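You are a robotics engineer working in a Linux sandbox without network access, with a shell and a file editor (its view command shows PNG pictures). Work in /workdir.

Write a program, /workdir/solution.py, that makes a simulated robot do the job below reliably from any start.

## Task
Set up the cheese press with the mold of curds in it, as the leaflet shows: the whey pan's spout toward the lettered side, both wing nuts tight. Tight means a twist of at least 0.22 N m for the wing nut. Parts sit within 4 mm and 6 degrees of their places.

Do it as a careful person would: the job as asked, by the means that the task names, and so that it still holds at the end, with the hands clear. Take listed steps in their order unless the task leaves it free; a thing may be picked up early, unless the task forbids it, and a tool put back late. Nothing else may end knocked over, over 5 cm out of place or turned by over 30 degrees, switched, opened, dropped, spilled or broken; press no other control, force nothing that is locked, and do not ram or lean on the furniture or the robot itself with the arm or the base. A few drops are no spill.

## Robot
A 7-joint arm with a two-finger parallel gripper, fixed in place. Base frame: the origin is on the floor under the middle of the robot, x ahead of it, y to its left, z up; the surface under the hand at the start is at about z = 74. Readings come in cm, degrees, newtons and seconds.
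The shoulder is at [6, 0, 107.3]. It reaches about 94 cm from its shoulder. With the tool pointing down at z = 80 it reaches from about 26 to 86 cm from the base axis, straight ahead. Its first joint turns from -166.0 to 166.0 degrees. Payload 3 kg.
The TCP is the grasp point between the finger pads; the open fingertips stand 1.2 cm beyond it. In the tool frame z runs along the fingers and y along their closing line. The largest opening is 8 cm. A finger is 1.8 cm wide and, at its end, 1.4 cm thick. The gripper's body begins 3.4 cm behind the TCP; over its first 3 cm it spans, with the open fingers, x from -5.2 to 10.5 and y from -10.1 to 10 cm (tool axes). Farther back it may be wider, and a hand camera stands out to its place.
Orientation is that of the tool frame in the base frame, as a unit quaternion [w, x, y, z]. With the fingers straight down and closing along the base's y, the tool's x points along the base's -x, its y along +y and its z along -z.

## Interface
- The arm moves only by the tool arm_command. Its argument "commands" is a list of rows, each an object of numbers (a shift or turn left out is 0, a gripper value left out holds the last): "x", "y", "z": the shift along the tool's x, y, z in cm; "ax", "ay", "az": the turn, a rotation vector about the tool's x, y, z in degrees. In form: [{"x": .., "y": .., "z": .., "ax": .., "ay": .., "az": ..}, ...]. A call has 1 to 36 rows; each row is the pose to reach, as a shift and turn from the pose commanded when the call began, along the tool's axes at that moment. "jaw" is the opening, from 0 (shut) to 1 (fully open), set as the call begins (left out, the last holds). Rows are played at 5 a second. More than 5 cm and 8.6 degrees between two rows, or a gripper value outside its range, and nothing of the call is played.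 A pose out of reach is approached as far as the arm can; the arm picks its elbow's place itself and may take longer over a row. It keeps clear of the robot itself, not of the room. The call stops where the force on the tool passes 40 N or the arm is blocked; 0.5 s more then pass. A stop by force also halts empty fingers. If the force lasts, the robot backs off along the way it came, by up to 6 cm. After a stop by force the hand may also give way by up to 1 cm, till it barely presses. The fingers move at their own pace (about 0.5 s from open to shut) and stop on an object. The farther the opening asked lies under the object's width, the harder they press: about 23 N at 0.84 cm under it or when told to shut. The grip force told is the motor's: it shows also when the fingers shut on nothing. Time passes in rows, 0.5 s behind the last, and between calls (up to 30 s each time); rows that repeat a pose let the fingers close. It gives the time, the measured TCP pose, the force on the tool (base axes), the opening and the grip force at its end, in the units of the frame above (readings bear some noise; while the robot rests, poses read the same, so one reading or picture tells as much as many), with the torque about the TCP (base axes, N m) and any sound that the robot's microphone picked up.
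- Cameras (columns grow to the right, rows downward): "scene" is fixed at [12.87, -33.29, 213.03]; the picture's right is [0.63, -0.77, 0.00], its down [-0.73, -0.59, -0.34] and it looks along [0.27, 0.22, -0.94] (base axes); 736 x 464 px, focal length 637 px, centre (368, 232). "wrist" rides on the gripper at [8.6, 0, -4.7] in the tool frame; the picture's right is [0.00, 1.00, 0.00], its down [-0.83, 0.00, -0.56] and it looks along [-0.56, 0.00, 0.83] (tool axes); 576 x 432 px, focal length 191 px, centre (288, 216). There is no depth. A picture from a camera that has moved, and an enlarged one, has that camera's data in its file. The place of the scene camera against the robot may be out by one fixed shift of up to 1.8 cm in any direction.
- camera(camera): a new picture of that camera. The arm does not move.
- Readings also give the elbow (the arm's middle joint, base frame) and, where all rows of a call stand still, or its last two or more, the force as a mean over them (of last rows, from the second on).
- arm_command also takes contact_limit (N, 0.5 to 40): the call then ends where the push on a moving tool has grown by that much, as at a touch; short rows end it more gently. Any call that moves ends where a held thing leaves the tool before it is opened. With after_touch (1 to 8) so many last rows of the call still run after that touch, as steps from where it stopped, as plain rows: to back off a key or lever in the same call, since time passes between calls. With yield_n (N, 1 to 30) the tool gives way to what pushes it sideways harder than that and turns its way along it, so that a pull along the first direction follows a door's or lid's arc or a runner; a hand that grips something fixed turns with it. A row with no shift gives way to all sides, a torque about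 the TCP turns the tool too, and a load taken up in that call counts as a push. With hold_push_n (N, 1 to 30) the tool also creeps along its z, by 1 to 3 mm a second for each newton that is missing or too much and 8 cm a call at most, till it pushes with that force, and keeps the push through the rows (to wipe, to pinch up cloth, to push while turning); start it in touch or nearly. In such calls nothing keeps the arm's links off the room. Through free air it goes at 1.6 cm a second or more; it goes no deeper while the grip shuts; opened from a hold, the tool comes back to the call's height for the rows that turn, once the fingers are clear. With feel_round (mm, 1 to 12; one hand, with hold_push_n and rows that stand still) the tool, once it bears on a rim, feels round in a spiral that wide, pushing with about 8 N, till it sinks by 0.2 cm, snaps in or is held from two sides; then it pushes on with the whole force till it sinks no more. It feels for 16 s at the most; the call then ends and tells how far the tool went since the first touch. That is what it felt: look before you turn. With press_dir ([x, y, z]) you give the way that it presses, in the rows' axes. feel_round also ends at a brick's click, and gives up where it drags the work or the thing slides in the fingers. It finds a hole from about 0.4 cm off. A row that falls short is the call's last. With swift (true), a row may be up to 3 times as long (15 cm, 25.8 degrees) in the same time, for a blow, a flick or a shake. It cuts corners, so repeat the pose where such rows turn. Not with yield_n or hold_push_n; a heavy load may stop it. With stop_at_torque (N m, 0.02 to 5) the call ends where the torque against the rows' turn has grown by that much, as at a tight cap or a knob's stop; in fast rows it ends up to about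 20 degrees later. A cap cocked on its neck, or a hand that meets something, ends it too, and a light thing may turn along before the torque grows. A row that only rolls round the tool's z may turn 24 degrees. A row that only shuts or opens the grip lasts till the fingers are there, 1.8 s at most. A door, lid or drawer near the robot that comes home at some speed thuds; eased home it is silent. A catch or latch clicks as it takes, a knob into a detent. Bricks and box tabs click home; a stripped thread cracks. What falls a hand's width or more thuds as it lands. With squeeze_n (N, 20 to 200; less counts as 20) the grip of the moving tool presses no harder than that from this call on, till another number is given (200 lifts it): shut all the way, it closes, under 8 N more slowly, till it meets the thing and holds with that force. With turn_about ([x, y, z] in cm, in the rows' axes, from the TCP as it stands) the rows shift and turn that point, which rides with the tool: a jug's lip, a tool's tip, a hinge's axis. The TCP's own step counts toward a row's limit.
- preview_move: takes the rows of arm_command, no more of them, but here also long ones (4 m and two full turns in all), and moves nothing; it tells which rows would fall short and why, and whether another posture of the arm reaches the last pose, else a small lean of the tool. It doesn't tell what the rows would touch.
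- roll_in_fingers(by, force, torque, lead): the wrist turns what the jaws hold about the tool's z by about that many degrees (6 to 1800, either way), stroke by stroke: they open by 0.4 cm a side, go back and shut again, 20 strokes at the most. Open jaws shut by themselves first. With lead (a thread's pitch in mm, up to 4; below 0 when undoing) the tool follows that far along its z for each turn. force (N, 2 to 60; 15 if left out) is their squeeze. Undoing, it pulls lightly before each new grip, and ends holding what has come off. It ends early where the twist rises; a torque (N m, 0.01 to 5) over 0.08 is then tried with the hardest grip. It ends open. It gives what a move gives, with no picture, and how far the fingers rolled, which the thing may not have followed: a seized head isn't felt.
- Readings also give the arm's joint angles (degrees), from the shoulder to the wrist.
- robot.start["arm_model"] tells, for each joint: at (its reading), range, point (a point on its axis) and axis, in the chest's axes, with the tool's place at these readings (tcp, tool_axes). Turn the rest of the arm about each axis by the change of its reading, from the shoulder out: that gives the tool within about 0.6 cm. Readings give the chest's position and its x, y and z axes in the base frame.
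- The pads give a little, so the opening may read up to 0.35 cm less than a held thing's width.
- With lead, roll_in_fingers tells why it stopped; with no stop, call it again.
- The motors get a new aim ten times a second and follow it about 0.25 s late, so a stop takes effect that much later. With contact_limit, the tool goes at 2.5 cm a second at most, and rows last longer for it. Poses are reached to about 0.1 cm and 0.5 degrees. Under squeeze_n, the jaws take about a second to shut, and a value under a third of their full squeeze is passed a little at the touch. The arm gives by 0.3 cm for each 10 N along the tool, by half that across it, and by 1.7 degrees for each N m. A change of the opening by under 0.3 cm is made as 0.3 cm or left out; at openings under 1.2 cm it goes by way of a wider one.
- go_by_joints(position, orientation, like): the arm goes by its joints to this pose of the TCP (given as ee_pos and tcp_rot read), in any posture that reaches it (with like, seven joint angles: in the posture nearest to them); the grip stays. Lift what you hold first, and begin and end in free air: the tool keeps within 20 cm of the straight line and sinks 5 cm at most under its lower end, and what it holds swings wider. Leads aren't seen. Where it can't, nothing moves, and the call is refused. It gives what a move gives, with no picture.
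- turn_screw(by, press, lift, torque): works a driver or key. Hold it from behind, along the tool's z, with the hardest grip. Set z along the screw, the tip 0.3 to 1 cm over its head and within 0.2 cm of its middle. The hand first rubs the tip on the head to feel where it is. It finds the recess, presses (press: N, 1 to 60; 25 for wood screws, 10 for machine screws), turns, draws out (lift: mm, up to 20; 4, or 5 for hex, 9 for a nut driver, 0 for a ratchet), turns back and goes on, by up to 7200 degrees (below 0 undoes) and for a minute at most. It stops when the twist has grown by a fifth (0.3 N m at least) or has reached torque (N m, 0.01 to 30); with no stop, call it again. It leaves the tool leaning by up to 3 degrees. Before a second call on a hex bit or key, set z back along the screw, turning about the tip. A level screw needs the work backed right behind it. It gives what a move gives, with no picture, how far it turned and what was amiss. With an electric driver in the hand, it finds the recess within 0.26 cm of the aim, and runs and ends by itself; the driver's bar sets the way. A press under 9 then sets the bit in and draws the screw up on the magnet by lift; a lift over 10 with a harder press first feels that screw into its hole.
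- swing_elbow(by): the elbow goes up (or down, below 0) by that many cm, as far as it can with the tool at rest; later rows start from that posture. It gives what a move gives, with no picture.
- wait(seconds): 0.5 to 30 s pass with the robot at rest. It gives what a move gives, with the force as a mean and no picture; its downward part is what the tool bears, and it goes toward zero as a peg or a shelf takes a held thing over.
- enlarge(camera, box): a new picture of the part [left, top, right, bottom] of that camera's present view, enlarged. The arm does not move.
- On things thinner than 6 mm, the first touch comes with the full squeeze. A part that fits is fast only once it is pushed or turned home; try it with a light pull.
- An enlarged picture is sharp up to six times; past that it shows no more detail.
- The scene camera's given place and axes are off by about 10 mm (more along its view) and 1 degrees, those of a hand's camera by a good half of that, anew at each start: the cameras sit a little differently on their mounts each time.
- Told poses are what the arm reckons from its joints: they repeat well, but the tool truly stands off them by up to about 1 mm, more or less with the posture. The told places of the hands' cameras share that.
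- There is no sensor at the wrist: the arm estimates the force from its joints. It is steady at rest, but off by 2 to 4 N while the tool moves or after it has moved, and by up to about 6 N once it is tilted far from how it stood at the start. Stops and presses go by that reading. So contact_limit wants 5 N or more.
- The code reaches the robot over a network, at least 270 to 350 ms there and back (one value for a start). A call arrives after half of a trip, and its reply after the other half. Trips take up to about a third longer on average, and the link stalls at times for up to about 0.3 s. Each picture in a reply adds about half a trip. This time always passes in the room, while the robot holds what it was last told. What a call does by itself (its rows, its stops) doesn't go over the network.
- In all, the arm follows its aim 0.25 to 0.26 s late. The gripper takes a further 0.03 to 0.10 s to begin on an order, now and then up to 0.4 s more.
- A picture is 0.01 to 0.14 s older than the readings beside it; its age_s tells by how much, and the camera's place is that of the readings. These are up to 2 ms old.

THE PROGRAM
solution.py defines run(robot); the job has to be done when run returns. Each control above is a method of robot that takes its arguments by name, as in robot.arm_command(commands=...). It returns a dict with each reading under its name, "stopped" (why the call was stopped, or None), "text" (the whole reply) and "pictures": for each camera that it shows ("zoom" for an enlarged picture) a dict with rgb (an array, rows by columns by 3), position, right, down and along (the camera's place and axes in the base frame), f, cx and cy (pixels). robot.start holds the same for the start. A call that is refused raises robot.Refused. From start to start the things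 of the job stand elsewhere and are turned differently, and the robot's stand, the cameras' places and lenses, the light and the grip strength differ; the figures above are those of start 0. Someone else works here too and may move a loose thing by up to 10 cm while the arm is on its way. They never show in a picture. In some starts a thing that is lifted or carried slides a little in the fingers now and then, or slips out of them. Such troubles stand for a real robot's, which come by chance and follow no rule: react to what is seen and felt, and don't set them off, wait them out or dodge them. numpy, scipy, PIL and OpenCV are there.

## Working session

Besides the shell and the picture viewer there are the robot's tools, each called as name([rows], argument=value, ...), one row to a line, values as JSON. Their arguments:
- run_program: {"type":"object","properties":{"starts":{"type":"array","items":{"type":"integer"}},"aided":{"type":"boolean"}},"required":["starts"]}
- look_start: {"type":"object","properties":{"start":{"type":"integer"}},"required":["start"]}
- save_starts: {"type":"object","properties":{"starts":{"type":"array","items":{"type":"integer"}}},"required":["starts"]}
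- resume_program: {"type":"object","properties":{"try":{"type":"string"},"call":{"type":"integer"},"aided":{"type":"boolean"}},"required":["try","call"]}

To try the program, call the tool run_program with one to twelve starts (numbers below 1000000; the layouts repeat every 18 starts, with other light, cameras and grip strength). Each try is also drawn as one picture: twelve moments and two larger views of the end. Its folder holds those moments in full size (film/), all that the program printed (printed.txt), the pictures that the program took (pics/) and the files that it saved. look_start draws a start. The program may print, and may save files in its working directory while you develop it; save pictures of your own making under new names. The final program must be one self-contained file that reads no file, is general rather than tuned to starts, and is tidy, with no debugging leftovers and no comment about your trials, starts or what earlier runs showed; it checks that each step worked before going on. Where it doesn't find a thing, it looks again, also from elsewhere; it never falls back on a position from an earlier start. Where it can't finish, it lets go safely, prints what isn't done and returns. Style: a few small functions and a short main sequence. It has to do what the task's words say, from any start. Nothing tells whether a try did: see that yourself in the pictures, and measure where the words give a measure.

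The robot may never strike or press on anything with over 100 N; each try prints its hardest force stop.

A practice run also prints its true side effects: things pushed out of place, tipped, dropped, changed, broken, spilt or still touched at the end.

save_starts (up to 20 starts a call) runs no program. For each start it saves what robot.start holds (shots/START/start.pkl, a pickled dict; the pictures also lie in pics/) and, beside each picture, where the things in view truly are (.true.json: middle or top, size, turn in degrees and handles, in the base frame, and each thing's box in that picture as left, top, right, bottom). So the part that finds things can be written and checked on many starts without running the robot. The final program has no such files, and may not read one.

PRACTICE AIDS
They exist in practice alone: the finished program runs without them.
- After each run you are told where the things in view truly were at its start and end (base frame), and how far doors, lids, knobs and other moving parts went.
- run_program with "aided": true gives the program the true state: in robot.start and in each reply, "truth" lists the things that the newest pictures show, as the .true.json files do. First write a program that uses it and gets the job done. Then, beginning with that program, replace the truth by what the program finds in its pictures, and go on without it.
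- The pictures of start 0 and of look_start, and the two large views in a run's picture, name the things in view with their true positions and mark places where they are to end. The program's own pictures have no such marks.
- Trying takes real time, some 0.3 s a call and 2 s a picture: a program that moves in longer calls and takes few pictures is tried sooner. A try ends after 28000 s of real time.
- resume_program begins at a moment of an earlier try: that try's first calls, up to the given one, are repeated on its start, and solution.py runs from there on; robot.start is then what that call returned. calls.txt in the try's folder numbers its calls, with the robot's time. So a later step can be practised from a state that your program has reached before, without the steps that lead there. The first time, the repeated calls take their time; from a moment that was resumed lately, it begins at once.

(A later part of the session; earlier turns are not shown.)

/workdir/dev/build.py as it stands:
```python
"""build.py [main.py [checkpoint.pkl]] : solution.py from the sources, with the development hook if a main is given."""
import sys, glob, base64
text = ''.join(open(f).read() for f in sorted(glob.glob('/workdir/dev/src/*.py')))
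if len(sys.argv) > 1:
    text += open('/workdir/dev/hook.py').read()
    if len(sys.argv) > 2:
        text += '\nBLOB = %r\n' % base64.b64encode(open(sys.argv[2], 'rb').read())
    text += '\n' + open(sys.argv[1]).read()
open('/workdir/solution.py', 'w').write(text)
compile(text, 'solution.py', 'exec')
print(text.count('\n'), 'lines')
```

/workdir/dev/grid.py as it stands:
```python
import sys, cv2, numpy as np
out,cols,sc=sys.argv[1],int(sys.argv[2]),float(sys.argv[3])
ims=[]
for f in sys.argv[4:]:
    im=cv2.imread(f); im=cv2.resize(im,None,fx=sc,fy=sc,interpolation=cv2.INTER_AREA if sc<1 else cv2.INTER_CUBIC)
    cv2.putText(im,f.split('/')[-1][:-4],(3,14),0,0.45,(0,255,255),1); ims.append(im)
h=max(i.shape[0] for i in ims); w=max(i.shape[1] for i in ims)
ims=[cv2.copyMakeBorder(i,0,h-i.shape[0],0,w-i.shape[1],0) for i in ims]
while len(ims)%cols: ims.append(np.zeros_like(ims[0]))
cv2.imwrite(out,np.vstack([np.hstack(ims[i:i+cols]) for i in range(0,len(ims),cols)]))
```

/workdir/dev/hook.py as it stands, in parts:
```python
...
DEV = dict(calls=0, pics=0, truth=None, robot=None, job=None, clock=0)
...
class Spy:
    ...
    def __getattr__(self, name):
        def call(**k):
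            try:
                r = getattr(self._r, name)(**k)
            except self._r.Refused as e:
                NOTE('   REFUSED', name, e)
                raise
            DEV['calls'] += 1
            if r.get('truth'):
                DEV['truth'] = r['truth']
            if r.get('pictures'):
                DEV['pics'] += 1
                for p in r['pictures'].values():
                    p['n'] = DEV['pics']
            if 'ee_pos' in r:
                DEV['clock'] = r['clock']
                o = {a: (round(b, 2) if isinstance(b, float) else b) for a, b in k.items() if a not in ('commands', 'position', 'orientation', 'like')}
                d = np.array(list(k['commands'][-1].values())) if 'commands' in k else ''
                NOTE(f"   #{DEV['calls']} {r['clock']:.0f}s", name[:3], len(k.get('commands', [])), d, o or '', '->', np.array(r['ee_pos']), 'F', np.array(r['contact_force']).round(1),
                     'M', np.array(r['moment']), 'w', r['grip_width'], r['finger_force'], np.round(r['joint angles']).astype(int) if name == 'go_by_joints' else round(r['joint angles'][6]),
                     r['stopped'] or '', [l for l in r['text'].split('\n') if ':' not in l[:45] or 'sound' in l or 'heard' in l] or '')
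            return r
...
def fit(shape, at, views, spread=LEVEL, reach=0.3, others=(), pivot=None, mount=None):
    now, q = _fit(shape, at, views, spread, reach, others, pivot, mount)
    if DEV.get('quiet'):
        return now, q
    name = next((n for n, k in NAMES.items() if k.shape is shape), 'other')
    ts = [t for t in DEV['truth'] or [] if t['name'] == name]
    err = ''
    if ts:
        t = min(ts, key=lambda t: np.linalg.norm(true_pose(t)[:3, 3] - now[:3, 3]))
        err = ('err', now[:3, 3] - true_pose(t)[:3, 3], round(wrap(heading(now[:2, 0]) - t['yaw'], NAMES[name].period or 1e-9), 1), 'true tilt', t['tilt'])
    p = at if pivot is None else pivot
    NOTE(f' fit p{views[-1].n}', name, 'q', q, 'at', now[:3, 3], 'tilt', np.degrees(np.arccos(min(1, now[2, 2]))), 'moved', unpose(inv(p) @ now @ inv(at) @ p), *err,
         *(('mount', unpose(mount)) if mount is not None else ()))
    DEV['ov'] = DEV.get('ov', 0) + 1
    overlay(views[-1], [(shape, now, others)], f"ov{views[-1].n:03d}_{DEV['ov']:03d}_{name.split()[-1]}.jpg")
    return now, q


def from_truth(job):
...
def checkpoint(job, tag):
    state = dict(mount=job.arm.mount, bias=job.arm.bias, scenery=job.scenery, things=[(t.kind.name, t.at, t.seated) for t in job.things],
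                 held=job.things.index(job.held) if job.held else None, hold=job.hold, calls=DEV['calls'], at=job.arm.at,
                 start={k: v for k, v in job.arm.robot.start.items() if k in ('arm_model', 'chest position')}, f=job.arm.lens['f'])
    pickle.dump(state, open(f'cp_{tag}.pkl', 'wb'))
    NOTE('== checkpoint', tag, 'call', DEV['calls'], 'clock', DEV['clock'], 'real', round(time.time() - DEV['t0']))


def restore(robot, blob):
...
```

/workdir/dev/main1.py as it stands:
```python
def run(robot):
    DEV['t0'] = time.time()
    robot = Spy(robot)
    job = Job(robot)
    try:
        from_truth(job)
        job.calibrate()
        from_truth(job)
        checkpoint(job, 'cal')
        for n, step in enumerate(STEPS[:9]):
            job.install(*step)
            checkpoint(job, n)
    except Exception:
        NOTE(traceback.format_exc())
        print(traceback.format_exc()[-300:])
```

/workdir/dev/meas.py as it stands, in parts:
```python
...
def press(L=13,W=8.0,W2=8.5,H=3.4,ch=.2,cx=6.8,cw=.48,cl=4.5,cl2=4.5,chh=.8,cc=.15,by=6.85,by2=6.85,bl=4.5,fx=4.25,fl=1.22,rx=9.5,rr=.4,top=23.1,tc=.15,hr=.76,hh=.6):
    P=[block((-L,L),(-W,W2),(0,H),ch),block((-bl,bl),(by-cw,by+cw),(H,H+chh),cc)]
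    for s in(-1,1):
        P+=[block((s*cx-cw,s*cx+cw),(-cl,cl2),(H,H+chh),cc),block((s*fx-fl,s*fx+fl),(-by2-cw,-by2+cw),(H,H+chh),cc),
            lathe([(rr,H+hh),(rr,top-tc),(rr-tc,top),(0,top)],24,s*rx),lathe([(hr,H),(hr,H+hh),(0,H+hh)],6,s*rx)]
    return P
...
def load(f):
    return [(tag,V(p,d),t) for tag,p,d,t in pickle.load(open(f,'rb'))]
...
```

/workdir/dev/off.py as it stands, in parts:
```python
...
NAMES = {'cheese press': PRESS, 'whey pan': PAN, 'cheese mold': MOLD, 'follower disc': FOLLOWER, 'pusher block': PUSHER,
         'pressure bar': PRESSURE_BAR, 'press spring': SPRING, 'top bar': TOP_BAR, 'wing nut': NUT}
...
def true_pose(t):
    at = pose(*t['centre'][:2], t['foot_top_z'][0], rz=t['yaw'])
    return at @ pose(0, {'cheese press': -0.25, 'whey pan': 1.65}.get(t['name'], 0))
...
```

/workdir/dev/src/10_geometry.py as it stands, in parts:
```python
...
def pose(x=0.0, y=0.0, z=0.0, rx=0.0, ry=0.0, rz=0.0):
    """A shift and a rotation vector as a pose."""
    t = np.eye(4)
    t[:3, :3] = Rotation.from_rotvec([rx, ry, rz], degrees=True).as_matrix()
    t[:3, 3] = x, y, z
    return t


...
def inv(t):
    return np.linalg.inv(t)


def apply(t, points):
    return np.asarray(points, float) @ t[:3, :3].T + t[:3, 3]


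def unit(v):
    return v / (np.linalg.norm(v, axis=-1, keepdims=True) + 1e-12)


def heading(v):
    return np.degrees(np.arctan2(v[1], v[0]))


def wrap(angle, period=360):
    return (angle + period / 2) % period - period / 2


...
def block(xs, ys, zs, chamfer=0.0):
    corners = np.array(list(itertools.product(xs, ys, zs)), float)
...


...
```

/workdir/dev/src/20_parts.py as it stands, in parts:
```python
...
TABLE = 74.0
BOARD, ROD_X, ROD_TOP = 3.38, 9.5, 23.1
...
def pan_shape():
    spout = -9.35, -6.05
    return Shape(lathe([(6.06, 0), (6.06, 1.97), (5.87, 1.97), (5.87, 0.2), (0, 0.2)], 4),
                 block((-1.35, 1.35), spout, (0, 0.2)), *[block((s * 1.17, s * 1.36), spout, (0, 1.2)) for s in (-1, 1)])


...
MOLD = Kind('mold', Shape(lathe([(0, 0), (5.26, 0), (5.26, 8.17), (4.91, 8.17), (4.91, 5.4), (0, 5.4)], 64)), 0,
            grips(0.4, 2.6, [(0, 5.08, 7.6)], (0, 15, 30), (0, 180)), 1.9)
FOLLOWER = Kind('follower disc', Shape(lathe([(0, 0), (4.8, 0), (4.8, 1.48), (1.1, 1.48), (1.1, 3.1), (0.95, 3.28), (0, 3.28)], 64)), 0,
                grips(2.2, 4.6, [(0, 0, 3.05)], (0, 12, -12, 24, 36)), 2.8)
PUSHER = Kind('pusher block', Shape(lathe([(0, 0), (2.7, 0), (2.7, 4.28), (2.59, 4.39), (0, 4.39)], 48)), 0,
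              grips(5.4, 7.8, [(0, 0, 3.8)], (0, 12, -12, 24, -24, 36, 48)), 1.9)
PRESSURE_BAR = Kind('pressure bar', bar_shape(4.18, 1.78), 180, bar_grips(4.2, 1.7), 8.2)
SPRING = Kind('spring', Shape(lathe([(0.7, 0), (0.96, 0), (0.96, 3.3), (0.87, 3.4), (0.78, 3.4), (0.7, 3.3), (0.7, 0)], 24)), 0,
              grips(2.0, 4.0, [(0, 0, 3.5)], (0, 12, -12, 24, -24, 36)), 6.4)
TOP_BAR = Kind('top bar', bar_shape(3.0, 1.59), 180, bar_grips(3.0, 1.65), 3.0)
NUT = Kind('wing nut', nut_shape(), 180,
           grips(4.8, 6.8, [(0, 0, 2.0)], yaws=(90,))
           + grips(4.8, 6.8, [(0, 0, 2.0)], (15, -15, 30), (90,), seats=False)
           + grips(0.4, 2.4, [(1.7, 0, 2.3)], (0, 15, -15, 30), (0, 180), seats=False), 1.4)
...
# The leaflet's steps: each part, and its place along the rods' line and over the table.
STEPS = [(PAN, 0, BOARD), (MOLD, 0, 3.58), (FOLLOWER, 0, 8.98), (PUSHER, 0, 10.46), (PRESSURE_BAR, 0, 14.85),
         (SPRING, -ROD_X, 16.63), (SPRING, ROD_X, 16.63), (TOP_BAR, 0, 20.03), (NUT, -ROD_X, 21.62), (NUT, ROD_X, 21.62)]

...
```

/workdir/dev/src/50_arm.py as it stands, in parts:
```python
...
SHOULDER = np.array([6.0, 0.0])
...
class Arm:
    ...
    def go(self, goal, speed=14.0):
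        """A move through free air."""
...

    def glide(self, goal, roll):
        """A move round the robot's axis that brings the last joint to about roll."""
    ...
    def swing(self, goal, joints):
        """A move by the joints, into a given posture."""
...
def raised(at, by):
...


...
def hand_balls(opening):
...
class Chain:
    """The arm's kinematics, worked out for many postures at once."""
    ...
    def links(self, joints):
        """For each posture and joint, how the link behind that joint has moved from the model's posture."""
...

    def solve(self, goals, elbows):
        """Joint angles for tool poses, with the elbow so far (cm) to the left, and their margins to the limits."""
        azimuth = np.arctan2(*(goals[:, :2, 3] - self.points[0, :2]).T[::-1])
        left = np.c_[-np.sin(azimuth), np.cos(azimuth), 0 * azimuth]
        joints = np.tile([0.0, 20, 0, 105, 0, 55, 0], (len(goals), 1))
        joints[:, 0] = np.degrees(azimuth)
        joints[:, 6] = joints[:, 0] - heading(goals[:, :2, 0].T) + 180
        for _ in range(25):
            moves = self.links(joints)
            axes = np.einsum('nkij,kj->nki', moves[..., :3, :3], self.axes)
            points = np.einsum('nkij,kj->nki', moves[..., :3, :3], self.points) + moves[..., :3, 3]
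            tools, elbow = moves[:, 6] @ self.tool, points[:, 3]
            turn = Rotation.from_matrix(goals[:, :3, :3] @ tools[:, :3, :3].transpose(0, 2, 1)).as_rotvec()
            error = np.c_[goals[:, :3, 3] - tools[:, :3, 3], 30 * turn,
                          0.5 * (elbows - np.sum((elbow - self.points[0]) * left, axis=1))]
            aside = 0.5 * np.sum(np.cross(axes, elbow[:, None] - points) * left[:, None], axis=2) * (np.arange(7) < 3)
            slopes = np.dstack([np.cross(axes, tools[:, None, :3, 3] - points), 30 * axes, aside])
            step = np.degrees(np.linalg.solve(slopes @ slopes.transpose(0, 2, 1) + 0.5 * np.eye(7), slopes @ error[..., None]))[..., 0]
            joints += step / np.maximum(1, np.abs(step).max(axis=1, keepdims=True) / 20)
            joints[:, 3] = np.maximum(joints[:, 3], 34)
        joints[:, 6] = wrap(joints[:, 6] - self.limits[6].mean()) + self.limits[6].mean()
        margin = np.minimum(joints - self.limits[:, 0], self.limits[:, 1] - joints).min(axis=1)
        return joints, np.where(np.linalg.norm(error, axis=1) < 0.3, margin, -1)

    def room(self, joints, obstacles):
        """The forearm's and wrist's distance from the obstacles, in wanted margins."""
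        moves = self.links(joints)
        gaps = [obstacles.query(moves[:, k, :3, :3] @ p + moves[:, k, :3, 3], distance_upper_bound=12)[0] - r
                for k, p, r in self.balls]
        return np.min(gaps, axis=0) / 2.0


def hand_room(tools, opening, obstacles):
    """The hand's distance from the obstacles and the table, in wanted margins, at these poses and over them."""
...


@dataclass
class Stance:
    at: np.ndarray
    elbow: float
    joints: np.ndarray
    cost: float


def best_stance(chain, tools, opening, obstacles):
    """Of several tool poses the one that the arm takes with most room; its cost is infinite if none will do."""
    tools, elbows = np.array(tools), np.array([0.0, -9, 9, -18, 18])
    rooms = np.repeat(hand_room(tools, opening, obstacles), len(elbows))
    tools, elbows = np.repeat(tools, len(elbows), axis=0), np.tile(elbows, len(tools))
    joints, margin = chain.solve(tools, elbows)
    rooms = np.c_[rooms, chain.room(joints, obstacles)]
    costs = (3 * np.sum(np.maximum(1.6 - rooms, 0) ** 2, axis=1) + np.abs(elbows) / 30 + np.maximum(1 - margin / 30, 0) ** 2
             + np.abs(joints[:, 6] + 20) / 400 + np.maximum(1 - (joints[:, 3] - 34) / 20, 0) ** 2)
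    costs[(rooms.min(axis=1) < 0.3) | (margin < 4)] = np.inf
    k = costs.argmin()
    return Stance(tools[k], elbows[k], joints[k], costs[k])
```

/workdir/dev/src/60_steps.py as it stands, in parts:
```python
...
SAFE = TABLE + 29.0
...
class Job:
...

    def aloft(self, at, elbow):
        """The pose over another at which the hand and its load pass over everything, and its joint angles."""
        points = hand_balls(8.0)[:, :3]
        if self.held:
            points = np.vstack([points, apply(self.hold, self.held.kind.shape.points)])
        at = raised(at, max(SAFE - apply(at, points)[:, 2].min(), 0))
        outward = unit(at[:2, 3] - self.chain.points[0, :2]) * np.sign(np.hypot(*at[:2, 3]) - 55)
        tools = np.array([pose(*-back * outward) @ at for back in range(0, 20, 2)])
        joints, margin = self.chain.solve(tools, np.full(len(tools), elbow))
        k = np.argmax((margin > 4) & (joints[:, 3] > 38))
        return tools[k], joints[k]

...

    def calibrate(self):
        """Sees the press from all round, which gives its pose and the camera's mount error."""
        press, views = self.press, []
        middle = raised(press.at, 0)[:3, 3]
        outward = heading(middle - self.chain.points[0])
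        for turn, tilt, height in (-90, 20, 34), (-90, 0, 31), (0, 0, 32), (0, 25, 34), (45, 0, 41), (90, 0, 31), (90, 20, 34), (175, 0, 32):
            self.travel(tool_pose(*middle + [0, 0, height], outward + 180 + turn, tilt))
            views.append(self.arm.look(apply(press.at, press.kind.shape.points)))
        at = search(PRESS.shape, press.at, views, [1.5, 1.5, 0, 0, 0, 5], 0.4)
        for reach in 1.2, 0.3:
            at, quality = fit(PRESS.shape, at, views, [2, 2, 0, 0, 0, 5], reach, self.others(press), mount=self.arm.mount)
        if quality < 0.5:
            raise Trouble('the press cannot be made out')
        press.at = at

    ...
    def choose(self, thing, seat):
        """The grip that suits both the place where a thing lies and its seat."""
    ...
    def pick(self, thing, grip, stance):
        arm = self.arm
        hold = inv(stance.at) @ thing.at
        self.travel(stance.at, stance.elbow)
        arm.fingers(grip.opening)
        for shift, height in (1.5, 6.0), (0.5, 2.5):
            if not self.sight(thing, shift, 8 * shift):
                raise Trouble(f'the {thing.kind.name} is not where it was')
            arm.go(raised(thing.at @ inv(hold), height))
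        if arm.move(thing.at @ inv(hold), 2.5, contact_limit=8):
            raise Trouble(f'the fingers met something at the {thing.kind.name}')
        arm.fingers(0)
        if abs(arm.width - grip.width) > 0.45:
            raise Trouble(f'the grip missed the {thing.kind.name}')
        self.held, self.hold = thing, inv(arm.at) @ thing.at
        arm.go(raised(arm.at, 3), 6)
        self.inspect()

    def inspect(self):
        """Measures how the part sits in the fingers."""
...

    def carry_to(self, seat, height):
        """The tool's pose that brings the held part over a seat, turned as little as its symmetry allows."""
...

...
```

```bash
cd /workdir; python3 - <<'E'
p='dev/src/50_arm.py'; s=open(p).read()
a=s.index("    def solve(self, goals, elbows):"); b=s.index("    def room(self")
s=s[:a]+'''    def follow(self, goals, joints, rounds=6, weights=np.ones(7)):
        """Joint angles for tool poses, reached from the given ones by least motion, and their margins to the limits."""
        for _ in range(rounds):
            moves = self.links(joints)
            axes = np.einsum('nkij,kj->nki', moves[..., :3, :3], self.axes)
            points = np.einsum('nkij,kj->nki', moves[..., :3, :3], self.points) + moves[..., :3, 3]
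            tools = moves[:, 6] @ self.tool
            turn = Rotation.from_matrix(goals[:, :3, :3] @ tools[:, :3, :3].transpose(0, 2, 1)).as_rotvec()
            error = np.c_[goals[:, :3, 3] - tools[:, :3, 3], 30 * turn]
            slopes = np.dstack([np.cross(axes, tools[:, None, :3, 3] - points), 30 * axes]) * weights[:, None]
            step = np.degrees(slopes @ np.linalg.solve(slopes.transpose(0, 2, 1) @ slopes + 0.5 * np.eye(6), error[..., None]))[..., 0]
            joints = joints + step / np.maximum(1, np.abs(step).max(axis=1, keepdims=True) / 20)
            joints[:, 3] = np.maximum(joints[:, 3], 34)
        margins = np.minimum(joints - self.limits[:, 0], self.limits[:, 1] - joints) / [1, 1, 1, 0.4, 1, 1, 1]
        return joints, np.where(np.linalg.norm(error, axis=1) < 0.3, margins.min(axis=1), -1)

    def solve(self, goals, swivels):
        """The same for given angles of the third joint, which swings the elbow aside."""
        azimuth = heading((goals[:, :2, 3] - SHOULDER).T)
        joints = np.tile([0.0, 10, 0, 110, 0, 60, 0], (len(goals), 1))
        joints[:, 0], joints[:, 2], joints[:, 6] = azimuth - swivels, swivels, azimuth - heading(goals[:, :2, 0].T) + 180
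        joints = self.follow(goals, joints, 12, np.arange(7) != 2)[0]
        joints[:, 6] = wrap(joints[:, 6] - self.limits[6].mean()) + self.limits[6].mean()
        return self.follow(goals, joints, 3, np.arange(7) != 2)

'''+s[b:]
a=s.index("@dataclass\nclass Stance")
s=s[:a]+'''@dataclass
class Stance:
    at: np.ndarray
    swivel: float = 0.0
    cost: float = 0.0


def best_stance(chain, tools, opening, obstacles):
    """Of several tool poses the one that the arm comes down to with most room; its cost is infinite if none will do."""
    tools = np.array(tools)
    hand = hand_room(tools, opening, obstacles)
    picks, swivels = np.array(list(itertools.product(np.argsort(-hand, kind='stable'), (0, -25, 25, -45, 45)))).T
    usable = hand[picks] >= min(0.3, hand.max())
    tools, hand, swivels = tools[picks[usable]], hand[picks[usable]], swivels[usable]
    joints, margin, room, goals = None, np.inf, np.inf, tools.copy()
    for share in 1, 0.65, 0.4, 0.2, 0:
        goals[:, 2, 3] = tools[:, 2, 3] + share * np.maximum(TABLE + 27 - tools[:, 2, 3], 0)
        joints, spare = chain.solve(goals, swivels) if joints is None else chain.follow(goals, joints)
        margin, room = np.minimum(margin, spare), np.minimum(room, chain.room(joints, obstacles))
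    costs = (3 * np.maximum(1.6 - hand, 0) ** 2 + 3 * np.maximum(1.6 - room, 0) ** 2 + np.maximum(1 - margin / 25, 0) ** 2
             + np.abs(swivels) / 80 + np.abs(joints[:, 6] + 20) / 400 + np.maximum(1 - (joints[:, 3] - 34) / 20, 0) ** 2)
    costs[(np.minimum(hand, room) < 0.3) | (margin < 5)] = np.inf
    k = costs.argmin()
    return Stance(tools[k], swivels[k], costs[k])
'''
open(p,'w').write(s)
E
cat > dev/t1.py <<'E'
exec(open('/workdir/dev/off.py').read())
data,start=pickle.load(open('runs/012_start0/null.pkl','rb'))
ch=Chain(start)
for (t0,a0,j0,_),(tag,at,j,e) in zip(data,data[1:]):
    if t0[1]=='top': jj=j0[None]
    if tag[1]=='top': continue
    for s in (0.5,1):
        g=at.copy(); g[:3,3]=a0[:3,3]+s*(at[:3,3]-a0[:3,3])
        jj,m=ch.follow(g[None],jj)
    if tag[1]==83: print(tag,j.round(),jj[0].round(),m)
import json
for n in range(18):
    T=json.load(open(f'shots/{n}/pics/000_scene.true.json'))['things']
    T+= [t for t in json.load(open(f'shots/{n}/pics/000_wrist.true.json'))['things'] if not any(t['centre']==o['centre'] for o in T)]
    parts=[t for t in T if t['name'] in NAMES]
    b=[t for t in T if t['name']=='bowl']; l=[t for t in T if t['name']=='leaflet']
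    cl=np.vstack([apply(true_pose(t),NAMES[t['name']].shape.cloud) for t in parts])
    print(n,len(parts),'rmin',min((round(np.hypot(t['centre'][0]-6,t['centre'][1])),t['name']) for t in parts),'ymin',min((t['centre'][1],t['name']) for t in parts),
      'bowl',b and (b[0]['centre'],round(np.linalg.norm(cl[:,:2]-b[0]['centre'][:2],axis=1).min()-7.5)),'leaf',l and (l[0]['centre'],l[0]['yaw']))
E
python3 dev/t1.py
```

```text
(0, 83) [ 69.  24.  15. 127. -12.  30.   8.] [ 70.  24.  14. 127. -11.  30.   8.] [63.07]
(0, 83) [ 69.  24.  15. 127. -12.  30.   8.] [ 70.  24.  14. 127. -11.  30.   8.] [63.07]
(1, 83) [127.  31. -40. 125.  35.  36. -24.] [133.  34. -46. 125.  42.  38. -28.] [31.14]
(1, 83) [127.  31. -40. 125.  35.  36. -24.] [133.  34. -46. 125.  42.  38. -28.] [31.14]
(2, 83) [125.  34. -45. 121.  60.  52.  43.] [125.  34. -45. 121.  60.  53.  43.] [39.21]
(2, 83) [125.  34. -45. 121.  60.  52.  43.] [125.  34. -45. 121.  60.  53.  43.] [39.21]
(3, 83) [ 123.    8.  -35.  156.   15.   18. -101.] [ 126.    8.  -37.  156.   16.   18. -102.] [38.37]
(3, 83) [ 123.    8.  -35.  156.   15.   18. -101.] [ 126.    8.  -37.  156.   16.   18. -102.] [38.37]
(4, 83) [100.  -4. -17. 172.  -5.  12.   3.] [101.  -4. -18. 172.  -6.  13.   4.] [5.53]
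(4, 83) [100.  -4. -17. 172.  -6.  12.   4.] [101.  -4. -18. 172.  -6.  13.   4.] [5.53]
(5, 83) [127. -60. -56. 174. -64.  52.  41.] [ 92. -43. -12. 179. -15.  29.  10.] [-11.55]
(5, 83) [127. -60. -56. 174. -64.  52.  41.] [ 92. -43. -12. 179. -15.  29.  10.] [-11.55]
(6, 83) [131.  17. -42. 146.  29.  24.  59.] [138.  19. -48. 145.  34.  26.  55.] [25.62]
(6, 83) [131.  17. -42. 146.  29.  24.  59.] [138.  19. -48. 145.  34.  26.  55.] [25.62]
(7, 83) [ 131.   17.  -41.  146.   28.   24. -185.] [ 141.   21.  -50.  145.   37.   27. -191.] [17.58]
(7, 83) [ 131.   17.  -41.  146.   28.   24. -185.] [ 141.   21.  -50.  145.   37.   27. -191.] [17.58]
(8, 83) [111.  65. -43.  66.  43.  64. -18.] [111.  65. -43.  66.  43.  64. -18.] [33.91]
(8, 83) [111.  65. -43.  66.  43.  64. -18.] [111.  65. -43.  66.  43.  64. -18.] [33.91]
0 11 rmin (30, 'press spring') ymin (-40.3, 'follower disc') bowl [] leaf ([80.7, -20.7, 87.3], -88.0)
1 11 rmin (51, 'cheese press') ymin (2.0, 'cheese mold') bowl [] leaf []
2 11 rmin (50, 'cheese mold') ymin (10.3, 'follower disc') bowl [] leaf []
3 11 rmin (42, 'cheese mold') ymin (16.5, 'follower disc') bowl [] leaf []
4 11 rmin (34, 'press spring') ymin (2.1, 'press spring') bowl [] leaf []
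5 11 rmin (37, 'press spring') ymin (11.3, 'follower disc') bowl [] leaf []
6 11 rmin (34, 'press spring') ymin (-45.4, 'cheese mold') bowl ([87.2, 27.0, 77.1], 14) leaf []
7 11 rmin (54, 'cheese press') ymin (2.4, 'follower disc') bowl [] leaf []
8 11 rmin (45, 'whey pan') ymin (-7.0, 'follower disc') bowl [] leaf []
9 11 rmin (35, 'press spring') ymin (-44.5, 'press spring') bowl [] leaf []
10 11 rmin (49, 'wing nut') ymin (-48.6, 'wing nut') bowl [] leaf []
11 11 rmin (56, 'cheese mold') ymin (9.2, 'follower disc') bowl [] leaf []
12 11 rmin (43, 'wing nut') ymin (6.8, 'follower disc') bowl [] leaf []
13 11 rmin (40, 'cheese mold') ymin (-43.2, 'follower disc') bowl [] leaf []
14 11 rmin (36, 'press spring') ymin (-40.8, 'follower disc') bowl [] leaf ([71.8, -9.9, 87.3], -92.0)
15 11 rmin (47, 'cheese mold') ymin (10.3, 'follower disc') bowl [] leaf []
16 11 rmin (50, 'cheese press') ymin (0.4, 'follower disc') bowl [] leaf []
17 11 rmin (39, 'cheese press') ymin (-44.8, 'wing nut') bowl [] leaf []
```

```bash
cd /workdir; python3 - <<'E'
p='dev/src/60_steps.py'; s=open(p).read()
a=s.index("    def aloft"); b=s.index("    def calibrate")
s=s[:a]+'''    def aloft(self, at, swivel=0.0):
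        """The pose over another at which the hand and its load pass over everything, and its joint angles."""
        points = hand_balls(8.0)[:, :3]
        if self.held:
            points = np.vstack([points, apply(self.hold, self.held.kind.shape.points)])
        at = raised(at, max(SAFE - apply(at, points)[:, 2].min(), 0))
        outward = unit(at[:2, 3] - SHOULDER) * np.sign(np.hypot(*at[:2, 3]) - 55)
        tools = np.array([pose(*-back * outward) @ at for back in range(0, 20, 2)])
        joints, margin = self.chain.solve(tools, np.full(len(tools), swivel))
        k = np.argmax((margin > 4) & (joints[:, 3] > 38))
        return tools[k], joints[k]

    def travel(self, at, swivel=0.0):
        """Up and across, to the air over a pose."""
        arm = self.arm
        up = self.aloft(arm.at)[0]
        if up[2, 3] > arm.at[2, 3] + 0.5:
            arm.go(up)
        goal, joints = self.aloft(at, swivel)
        arm.glide(goal, joints[6])
        while abs(arm.joints[2] - swivel) > 10:
            before = arm.joints[2]
            arm.swing(goal, self.chain.solve(goal[None], [before + np.clip(swivel - before, -30, 30)])[0][0])
            if abs(arm.joints[2] - swivel) > abs(before - swivel) - 5:
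                break

'''+s[b:]
s=s.replace("stance.elbow","stance.swivel").replace("outward = heading(middle - self.chain.points[0])","outward = heading(middle[:2] - SHOULDER)")
open(p,'w').write(s)
p='dev/src/20_parts.py'; s=open(p).read()
s=s.replace("""(MOLD, 0, 3.58), (FOLLOWER, 0, 8.98), (PUSHER, 0, 10.46), (PRESSURE_BAR, 0, 14.85),
         (SPRING, -ROD_X, 16.63), (SPRING, ROD_X, 16.63), (TOP_BAR, 0, 20.03), (NUT, -ROD_X, 21.62), (NUT, ROD_X, 21.62)]""","""(MOLD, 0, 3.8), (FOLLOWER, 0, 9.15), (PUSHER, 0, 10.63), (PRESSURE_BAR, 0, 15.0),
         (SPRING, -ROD_X, 16.8), (SPRING, ROD_X, 16.8), (TOP_BAR, 0, 20.2), (NUT, -ROD_X, 21.8), (NUT, ROD_X, 21.8)]""")
s=s.replace("(5.87, 1.97), (5.87, 0.2), (0, 0.2)], 4)","(5.82, 1.97), (5.82, 0.4), (0, 0.4)], 4)").replace("block((-1.35, 1.35), spout, (0, 0.2))","block((-1.35, 1.35), spout, (0.2, 0.4))").replace("spout, (0, 1.2))","spout, (0.2, 1.2))")
s=s.replace("[(0, 0), (4.8, 0), (4.8, 1.48), (1.1, 1.48), (1.1, 3.1), (0.95, 3.28), (0, 3.28)]","[(0, 0), (4.55, 0), (4.8, 0.25), (4.8, 1.48), (1.1, 1.48), (1.1, 3.08), (0.9, 3.28), (0, 3.28)]")
s=s.replace("16), *holes)","16), *holes)").replace("20.2), (NUT, -ROD_X, 21.8), (NUT, ROD_X, 21.8)]","20.2), (NUT, -ROD_X, 21.8), (NUT, ROD_X, 21.8)]")
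open(p,'w').write(s)
p='dev/hook.py'; s=open(p).read()
s=s.replace("    DEV['ov'] = DEV.get('ov', 0) + 1\n","    DEV['ov'] = DEV.get('ov', 0) + 1\n    with open('fits.pkl', 'ab') as f:\n        pickle.dump(dict(name=name, at=now, n=views[-1].n, width=DEV.get('width', 8), mount=inv(views[-1].told) @ views[-1].at, spread=spread, pivot=p, q=q), f)\n")
s=s.replace("p['n'] = DEV['pics']","p['n'] = DEV['calls']").replace("DEV['clock'] = r['clock']","DEV['clock'], DEV['width'] = r['clock'], r['grip_width']")
s=s.replace("np.round(r['joint angles']).astype(int) if name == 'go_by_joints' else round(r['joint angles'][6]),","np.round(r['joint angles']).astype(int) if name == 'go_by_joints' or len(k.get('commands', [])) > 7 else round(r['joint angles'][6]),")
s=s.replace("r['stopped'] or '', [l","(r['stopped'] or '').replace('the force on the tool changed by as much as was asked', 'TOUCH')[:60], [l")
open(p,'w').write(s)
p='dev/main1.py'; s=open(p).read()
s=s.replace("STEPS[:9]","STEPS[:8]").replace("    except Exception:","""        kind, x, z = STEPS[8]
        seat = job.press.at @ pose(x, 0, z)
        thing = next(t for t in job.things if t.kind is NUT)
        grip, pick, put = job.choose(thing, seat)
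        job.pick(thing, grip, pick)
        job.travel(put.at, put.swivel)
        job.inspect()
        job.arm.go(job.carry_to(seat, 3))
        job.inspect()
        job.arm.go(job.carry_to(seat, 2))
        checkpoint(job, 'nut')
    except Exception:""")
open(p,'w').write(s)
E
python3 dev/build.py dev/main1.py; ls runs/009_start0/pics | head -14; head -12 runs/009_start0/calls.txt
```

```text
942 lines
000_scene.json
000_scene.png
000_wrist.json
000_wrist.png
003_zoom.json
003_zoom.png
006_zoom.json
006_zoom.png
008_zoom.json
008_zoom.png
011_zoom.json
011_zoom.png
013_zoom.json
013_zoom.png
1 1.1 s arm_command
2 4.1 s go_by_joints
3 4.5 s enlarge
4 6.2 s go_by_joints
5 6.5 s enlarge
6 9.8 s go_by_joints
7 10.1 s enlarge
8 12.1 s go_by_joints
9 12.4 s enlarge
10 14.6 s go_by_joints
11 15.0 s enlarge
12 17.2 s go_by_joints
```

run_program(starts=[0], aided=true)

```text
start 0: the program ran to its end; ended at 66 s after 34 calls; force stops 0; side effects: none; picture: runs/013_start0/film.png
truly, at the start (base frame, cm): cheese press middle [47.3, 4.0, 85.5], turned -90.0 degrees; whey pan middle [39.8, 31.8, 75.0], turned 33.0 degrees; cheese mold middle [41.9, -18.3, 78.1], turned -29.0 degrees; follower disc middle [40.5, -40.3, 75.6], turned 78.0 degrees; pusher block middle [45.0, 49.0, 76.2], turned 13.0 degrees; pressure bar middle [54.6, 34.6, 74.9], turned -88.0 degrees; press spring middle [34.7, -7.1, 75.7], turned 166.0 degrees; press spring middle [59.7, -9.7, 75.7], turned -70.0 degrees; top bar middle [62.1, 27.2, 74.8], turned -97.0 degrees; wing nut middle [61.0, -21.9, 75.2], turned 139.0 degrees; wing nut middle [58.8, -32.3, 75.2], turned -102.0 degrees; leaflet middle [80.7, -20.7, 87.3], turned -88.0 degrees
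truly, at the end (base frame, cm): cheese press middle [47.3, 4.0, 85.5], turned -90.0 degrees; whey pan middle [41.4, 31.6, 75.0], turned 34.0 degrees; cheese mold middle [41.9, -18.3, 78.1], turned -29.0 degrees; follower disc middle [40.5, -40.3, 75.6], turned 78.0 degrees; pusher block middle [45.0, 49.0, 76.2], turned 13.0 degrees; pressure bar middle [54.6, 34.6, 74.9], turned -88.0 degrees; press spring middle [34.7, -7.1, 75.7], turned 166.0 degrees; press spring middle [59.7, -9.7, 75.7], turned -70.0 degrees; top bar middle [62.1, 27.2, 74.8], turned -97.0 degrees; wing nut middle [61.0, -21.9, 75.2], turned 139.0 degrees; wing nut middle [58.8, -32.3, 75.2], turned -102.0 degrees; bowl middle [87.2, 37.0, 77.1], turned -88.0 degrees
ct(goal)
    ~~~~~~~~~~~^^^^^^
  File "solution.py", line 491, in expect
    raise Trouble(f'the arm did not arrive ({self.reading["stopped"] or "out of reach"})')
<run_path>.Trouble: the arm did not arrive (stopped in row 4: the held thing left the tool; the commanded pose is now the measured one)
```

```bash
cd /workdir; R=runs/013_start0; sed -n '10,34p' $R/log.txt | cut -c1-250; ls $R/pics | tail -8; ls $R/ov*;  python3 dev/grid.py dev/a.png 3 0.9 $(ls $R/ov* | tail -2) $R/film/$(ls $R/film | tail -1)
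```

```text
   #15 29s arm 11 [  0.03  -0.04  10.02   0.16   0.04 -44.85]  -> [ 47.03   4.06 104.89] F [-0.9 -1.2 -0.5] M [ 0.07 -0.08  0.07] w 8.0 0.1 [ 18 -22 -12 145  -5  57 -86]  
   #16 30s go_ 0   -> [ 47.1    4.07 104.95] F [-0.8 -0.2 -0.4] M [-0.01 -0.05  0.09] w 8.0 0.1 [  7 -22  -1 145   0  57 -90]  
   #18 33s arm 6 [-0.03  0.03 -2.97  0.05 20.14 -0.08]  -> [ 47.04   4.13 107.91] F [-1.  -1.4 -1.5] M [-0.1  -0.12  0.04] w 8.0 0.0 -75  
   #20 39s arm 23 [ -0.66  -0.05   1.88  14.96 -16.5  -83.88]  -> [ 47.11   4.11 105.9 ] F [-1.3 -0.6 -0.3] M [ 0.02 -0.11  0.06] w 8.0 0.0 [  21  -23  -14  144   -6   59 -170]  
   #21 40s go_ 0   -> [ 47.1    4.12 105.93] F [-1.6 -1.  -1.2] M [ 0.06 -0.16  0.03] w 8.0 0.1 [   8  -22   -3  144   -1   59 -174]  
 fit p22 cheese press q 0.92 at [47.04  3.94 74.  ] tilt 0.0 moved [ 0.06 -0.02  0.    0.    0.   -1.27] err [-0.01 -0.06  0.  ] -0.0 true tilt 0 mount [-0.41  0.59 -1.26 -0.23  0.14 -0.36]
 fit p22 cheese press q 0.92 at [47.04  3.94 74.  ] tilt 0.0 moved [0. 0. 0. 0. 0. 0.] err [-0.01 -0.06  0.  ] -0.0 true tilt 0 mount [-0.41  0.6  -1.25 -0.22  0.13 -0.37]
== checkpoint cal call 22 clock 40.1 real 25
   #23 50s arm 31 [ -2.02 -25.9    2.27   0.17   0.22 147.34]  -> [ 44.84  30.   103.64] F [-0.9 -1.2 -1.8] M [ 0.02 -0.12  0.01] w 8.0 0.1 [  2  -9  35 132   6  55   0]  
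   #24 52s go_ 0   -> [ 44.91  30.01 103.67] F [-0.1 -0.6 -0.1] M [ 0.07 -0.06  0.03] w 8.0 0.0 [ 31  -7   7 132   1  55   4]  
   #25 54s arm 2 [0. 0. 0. 0. 0. 0.] {'jaw': 0.25} -> [ 44.91  30.   103.69] F [-0.3 -0.6 -0.1] M [ 0.08 -0.08  0.03] w 2.0 0.1 4  
 fit p26 whey pan q 0.76 at [38.95 33.17 74.  ] tilt 0.0 moved [ 0.03  0.05  0.    0.    0.   -0.36] err [ 0.04 -0.02  0.  ] 0.2 true tilt 0
   #27 57s arm 8 [ 0.02 -0.02 21.52  0.04  0.18 -0.3 ]  -> [44.91 29.94 82.16] F [-0.4 -0.8  0. ] M [0.05 0.   0.15] w 2.0 0.2 [ 31  18   6 139  -5  24   8]  
 fit p28 whey pan q 0.74 at [38.93 33.14 74.  ] tilt 0.0 moved [ 0.07 -0.01  0.    0.    0.    0.09] err [ 0.03 -0.04  0.  ] 0.3 true tilt 0
   #29 58s arm 2 [-0.06 -0.02  3.49 -0.01 -0.08  0.11]  -> [44.95 30.01 78.68] F [-0.2 -0.7 -0.7] M [-0.03  0.05  0.12] w 2.0 0.1 9  
   #30 60s arm 5 [ 0.  -0.   2.5  0.  -0.   0. ] {'contact_limit': 8} -> [44.95 29.94 76.19] F [-1.6 -1.1 -1.2] M [ 0.1  -0.17  0.07] w 2.0 0.1 9  
   #31 62s arm 2 [0. 0. 0. 0. 0. 0.] {'jaw': 0.0} -> [44.95 29.94 76.2 ] F [-1.  -0.4 -1.2] M [ 0.1  -0.19  0.05] w 0.28 22.7 9  
   #32 63s arm 3 [ 0. -0. -3.  0. -0. -0.]  -> [44.9  29.92 79.14] F [-0.5 -0.7 -2.7] M [-0.03 -0.12 -0.01] w 0.28 23.5 9  
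 fit p33 whey pan q 0.68 at [38.89 33.02 76.87] tilt 0.69 moved [ 0.06 -0.03  0.04  0.52 -0.18  0.04] err [-0.02 -0.07  0.07] 0.3 true tilt 1
   #34 66s arm 10 [ -0.    -0.07 -26.22   0.    -0.    -0.  ]  -> [44.99 29.97 87.85] F [-1.  -1.8 -1. ] M [ 0.2  -0.1  -0.06] w 0.0 18.7 [ 29  10   8 139  -2  32   6] stopped in row 4: the held thing left the tool; the commande 
Traceback (most recent call last):
  File "solution.py", line 927, in run
    job.install(*step)
    ~~~~~~~~~~~^^^^^^^
  File "solution.py", line 797, in install
028_zoom.json
028_zoom.png
033_zoom.json
033_zoom.png
036_zoom.json
036_zoom.png
042_zoom.json
042_zoom.png
runs/013_start0/ov022_001_press.jpg
runs/013_start0/ov022_002_press.jpg
runs/013_start0/ov026_003_pan.jpg
runs/013_start0/ov028_004_pan.jpg
runs/013_start0/ov033_005_pan.jpg
```

View /workdir/dev/a.png

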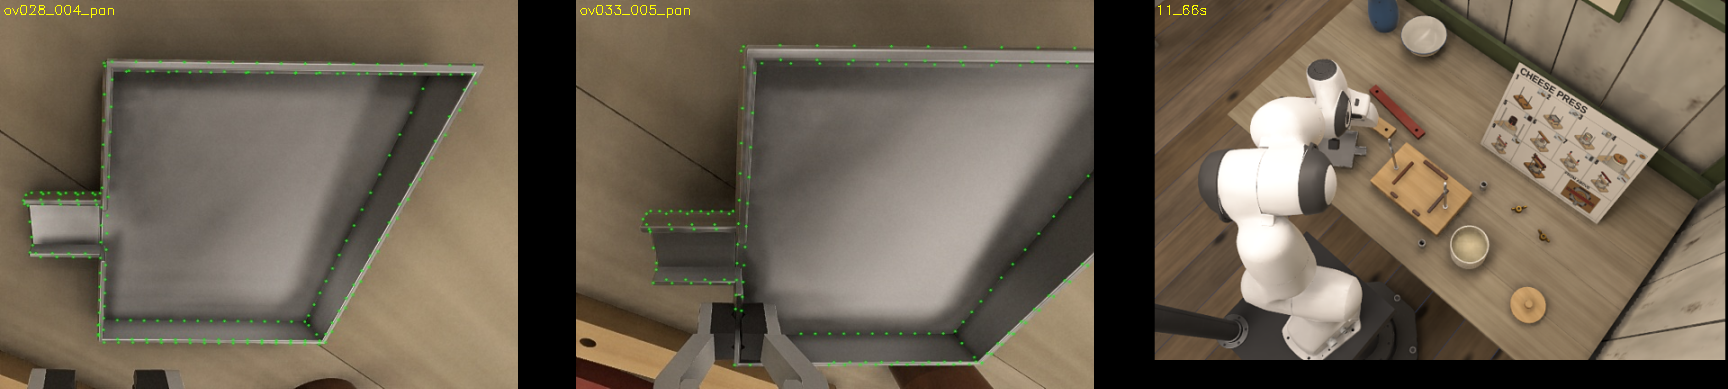

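```bash
cd /workdir; python3 - <<'E'
s=open('dev/main1.py').read()
s=s.replace("    job = Job(robot)\n","    job = restore(robot, BLOB)\n").replace("""        from_truth(job)
        job.calibrate()
        from_truth(job)
        checkpoint(job, 'cal')
""","").replace("enumerate(STEPS[:8])","list(enumerate(STEPS))[5:8]")
open('dev/main3.py','w').write(s)
E
python3 dev/build.py dev/main3.py runs/009_start0/cp_4.pkl
```

```text
940 lines
```

resume_program(try="009_start0", call=121, aided=true)

```text
start 0: the program ran to its end; ended at 243 s after 31 calls; force stops 0; side effects: none; picture: runs/014_start0/film.png
truly, at the start (base frame, cm): cheese press middle [47.3, 4.0, 85.5], turned -90.0 degrees; whey pan middle [39.8, 31.8, 75.0], turned 33.0 degrees; cheese mold middle [41.9, -18.3, 78.1], turned -29.0 degrees; follower disc middle [40.5, -40.3, 75.6], turned 78.0 degrees; pusher block middle [45.0, 49.0, 76.2], turned 13.0 degrees; pressure bar middle [54.6, 34.6, 74.9], turned -88.0 degrees; press spring middle [34.7, -7.1, 75.7], turned 166.0 degrees; press spring middle [59.7, -9.7, 75.7], turned -70.0 degrees; top bar middle [62.1, 27.2, 74.8], turned -97.0 degrees; wing nut middle [61.0, -21.9, 75.2], turned 139.0 degrees; wing nut middle [58.8, -32.3, 75.2], turned -102.0 degrees; leaflet middle [80.7, -20.7, 87.3], turned -88.0 degrees
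truly, at the end (base frame, cm): cheese press middle [47.2, 4.0, 85.5], turned -90.0 degrees; whey pan middle [45.4, 4.1, 78.4], turned -90.0 degrees; cheese mold middle [47.1, 4.0, 81.9], turned 58.0 degrees; follower disc middle [47.1, 4.1, 84.8], turned 132.0 degrees; pusher block middle [47.0, 4.1, 86.8], turned -31.0 degrees; pressure bar middle [47.1, 4.0, 89.9], turned -90.0 degrees; press spring middle [65.6, -14.9, 75.7], turned -70.0 degrees; top bar middle [62.1, 27.2, 74.8], turned -97.0 degrees; wing nut middle [61.0, -21.9, 75.2], turned 139.0 degrees; wing nut middle [58.8, -32.3, 75.2], turned -102.0 degrees; leaflet middle [80.7, -20.7, 87.3], turned -88.0 degrees
stall(*step)
    ~~~~~~~~~~~^^^^^^^
  File "solution.py", line 796, in install
    self.pick(thing, grip, pick)
    ~~~~~~~~~^^^^^^^^^^^^^^^^^^^
  File "solution.py", line 746, in pick
    raise Trouble(f'the {thing.kind.name} is not where it was')
<run_path>.Trouble: the spring is not where it was
```

```bash
cd /workdir; R=runs/014_start0; cut -c1-250 $R/log.txt | head -48; ls $R/pics;  python3 dev/grid.py dev/a.png 3 0.9 $(ls $R/ov*)
```

```text
   #1 196s wai 0  {'seconds': 0.5} -> [47.02  3.4  95.72] F [-0.3 -1.6 -0.6] M [-0.07 -0.05  0.01] w 6.18 0.1 -63  
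   #3 198s arm 3 [ 2.49  0.04 -7.71  0.   -0.   -0.  ]  -> [ 47.03   3.44 103.82] F [-0.2 -0.3 -1.1] M [-0.17  0.01 -0.01] w 6.18 0.2 -68  
   #4 202s arm 19 [  9.92  12.24   3.31 -18.81  -5.23  71.31]  -> [ 34.85  -7.1  103.81] F [-0.2 -0.6 -0.8] M [-0.05  0.01  0.11] w 6.18 0.1 [ -7 -37  -3 157  -7  72 -23]  
   #5 204s arm 2 [0. 0. 0. 0. 0. 0.] {'jaw': 0.5} -> [ 34.85  -7.08 103.81] F [-0.3 -0.5 -0.7] M [-0.06 -0.02  0.11] w 3.98 0.1 -23  
 fit p6 press spring q 0.79 at [34.72 -7.15 74.  ] tilt 0.0 moved [-0.03 -0.04  0.    0.    0.    0.  ] err [ 0.02 -0.05  0.  ] 0.0 true tilt 0
   #7 207s arm 8 [-4.15 -0.06 19.96  0.19 -0.01  0.49]  -> [34.67 -7.1  83.45] F [-0.6 -0.6 -0.8] M [-0.04  0.05  0.05] w 3.98 0.0 [ -9  -5  -4 168 -13  29 -17]  
 fit p8 press spring q 0.86 at [34.76 -7.24 74.  ] tilt 0.0 moved [-0.06 -0.03  0.    0.    0.    0.  ] err [ 0.06 -0.14  0.  ] 0.0 true tilt 0
   #9 209s arm 2 [-0.84 -0.06  3.45 -0.13  0.07 -0.12]  -> [34.77 -7.16 79.9 ] F [ 0.  -1.2 -0.5] M [ 0.09 -0.01  0.14] w 3.98 0.1 -14  
   #10 211s arm 6 [-0.52  0.    2.45  0.   -0.    0.  ] {'contact_limit': 8} -> [34.76 -7.19 77.37] F [-0.4 -1.5 -1.6] M [ 0.03 -0.13  0.11] w 3.98 0.0 -11  
   #11 213s arm 2 [0. 0. 0. 0. 0. 0.] {'jaw': 0.0} -> [34.75 -7.2  77.38] F [-0.2 -1.5 -1.6] M [ 0.05 -0.13  0.08] w 2.01 23.3 -11  
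   #12 214s arm 3 [ 0.62  0.   -2.93 -0.   -0.    0.  ]  -> [34.75 -7.15 80.38] F [-0.8 -0.9 -1.1] M [ 0.03 -0.14  0.  ] w 2.01 23.0 -14  
 fit p13 press spring q 0.86 at [34.76 -7.29 77.44] tilt 7.18 moved [ 0.54 -0.01 -0.37  0.74 -7.24 -0.75] err [ 0.06 -0.19  0.44] -0.0 true tilt 0
   #14 218s arm 10 [  5.38  -0.06 -25.11  -0.    -0.     0.  ]  -> [ 34.87  -7.15 106.06] F [-0.1 -0.6 -3.1] M [ 0.02  0.12 -0.08] w 2.01 23.2 [ -7 -38  -3 154  -7  76 -23]  
   #15 220s arm 11 [-17.1   16.52  -3.7    5.94  -0.13 -28.44]  -> [ 47.14  13.54 105.99] F [-1.2 -1.4 -0.5] M [ 0.12 -0.14  0.18] w 2.01 23.7 [  9 -13  11 132  -3  71 -24]  
   #16 222s go_ 0   -> [ 47.09  13.51 106.08] F [-0.8 -1.  -1.2] M [ 0.06 -0.03  0.11] w 2.01 22.8 [ 20 -13   0 132  -5  71 -22]  
 fit p17 press spring q 0.9 at [ 46.91  13.24 103.29] tilt 5.77 moved [ 0.17 -0.01 -0.1  -0.45  1.61 -0.56] err [-0.19 -0.26  0.59] 0.0 true tilt 1
   #18 224s arm 2 [-1.46  0.06  4.43 -0.02  5.78  0.11]  -> [ 47.39  13.96 101.36] F [-0.1 -0.4 -1.8] M [-0.04 -0.01  0.07] w 2.01 22.5 -20  
 fit p19 press spring q 0.84 at [47.02 13.44 98.61] tilt 0.29 moved [-0.05 -0.    0.03  0.05  0.42 -0.31] err [-0.18 -0.36  0.71] -0.0 true tilt 5
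   #20 225s arm 1 [-0.28 -0.    0.87  0.1  -0.27  0.03]  -> [ 47.35  13.9  100.54] F [ 0.1 -1.4 -1.5] M [ 0.02 -0.02  0.01] w 2.01 22.9 -20  
   #21 228s arm 18 [-2.13  0.02  6.88 -0.    0.    0.  ] {'contact_limit': 7} -> [47.23 13.75 97.26] F [-3.9 -3.   0.1] M [-0.04 -0.1   0.  ] w 1.98 23.2 [ 20  -2   2 135  -8  64 -20] stopped in row 10: TOUCH; the commanded pose now lies on the 
seat spring [  0.17  -0.18   3.68  -0.18  -0.49 -73.48] z 20.48
   #22 230s arm 2 [0. 0. 0. 0. 0. 0.] {'jaw': 0.5} -> [47.42 13.9  97.27] F [-0.3 -1.1 -0.2] M [ 0.   -0.03  0.02] w 3.98 0.1 -19  
   #23 231s arm 4 [ 1.52 -0.   -4.76  0.    0.   -0.  ]  -> [ 47.36  13.94 102.31] F [-0.3 -1.  -1.5] M [-0.05 -0.03  0.09] w 3.98 0.1 -20  
 fit p24 press spring q 0.72 at [46.78 13.3  90.8 ] tilt 0.0 moved [-0.01 -0.04  0.    0.    0.    0.  ] err [-0.02 -0.1   0.  ] -0.0 true tilt 0
== checkpoint 5 call 24 clock 231.2 real 34
   #25 233s arm 1 [ 0.44 -0.   -1.41 -0.   -0.    0.  ]  -> [ 47.36  13.93 103.78] F [-0.5 -1.2 -0.9] M [ 0.   -0.08  0.04] w 3.98 0.0 -21  
   #26 236s arm 12 [  7.52 -25.41   2.4   -6.37  -5.24  24.12]  -> [ 59.71  -9.66 103.83] F [-0.3 -1.4 -0.8] M [ 0.03 -0.03  0.02] w 3.98 0.1 [  4   8 -12 112  -4  71 -27]  
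   #27 238s go_ 0   -> [ 59.71  -9.6  103.77] F [-1.  -1.8 -1. ] M [ 0.1  -0.15 -0.03] w 3.98 0.0 [ -5   7  -3 112  -6  71 -26]  
   #28 239s arm 2 [0. 0. 0. 0. 0. 0.] {'jaw': 0.5} -> [ 59.71  -9.59 103.77] F [-0.9 -1.7 -0.9] M [ 0.09 -0.14 -0.02] w 3.98 0.1 -26  
 fit p29 press spring q 0.66 at [59.71 -9.78 74.  ] tilt 0.0 moved [-0.01  0.06  0.    0.    0.   -0.  ] err [ 0.01 -0.08  0.  ] 0.0 true tilt 0
   #30 242s arm 8 [-4.13 -0.08 19.9  -0.06  0.16  0.1 ]  -> [59.63 -9.71 83.41] F [-0.2  0.1  0.6] M [-0.13 -0.04  0.14] w 3.98 0.1 [ -8  26  -1 120  -8  46 -23]  
 fit p31 press spring q 0.0 at [59.93 -9.81 74.  ] tilt 0.0 moved [-0.  0.  0.  0.  0. -0.] err [-5.67  5.09  0.  ] 0.0 true tilt 0
Traceback (most recent call last):
  File "solution.py", line 925, in run
    job.install(*step)
    ~~~~~~~~~~~^^^^^^^
  File "solution.py", line 796, in install
    self.pick(thing, grip, pick)
    ~~~~~~~~~^^^^^^^^^^^^^^^^^^^
  File "solution.py", line 746, in pick
    raise Trouble(f'the {thing.kind.name} is not where it was')
<run_path>.Trouble: the spring is not where it was

150_zoom.json
150_zoom.png
152_wrist.json
152_wrist.png
157_zoom.json
157_zoom.png
159_zoom.json
159_zoom.png
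164_zoom.json
164_zoom.png
169_zoom.json
169_zoom.png
171_zoom.json
171_zoom.png
177_zoom.json
177_zoom.png
182_zoom.json
182_zoom.png
185_zoom.json
185_zoom.png
```

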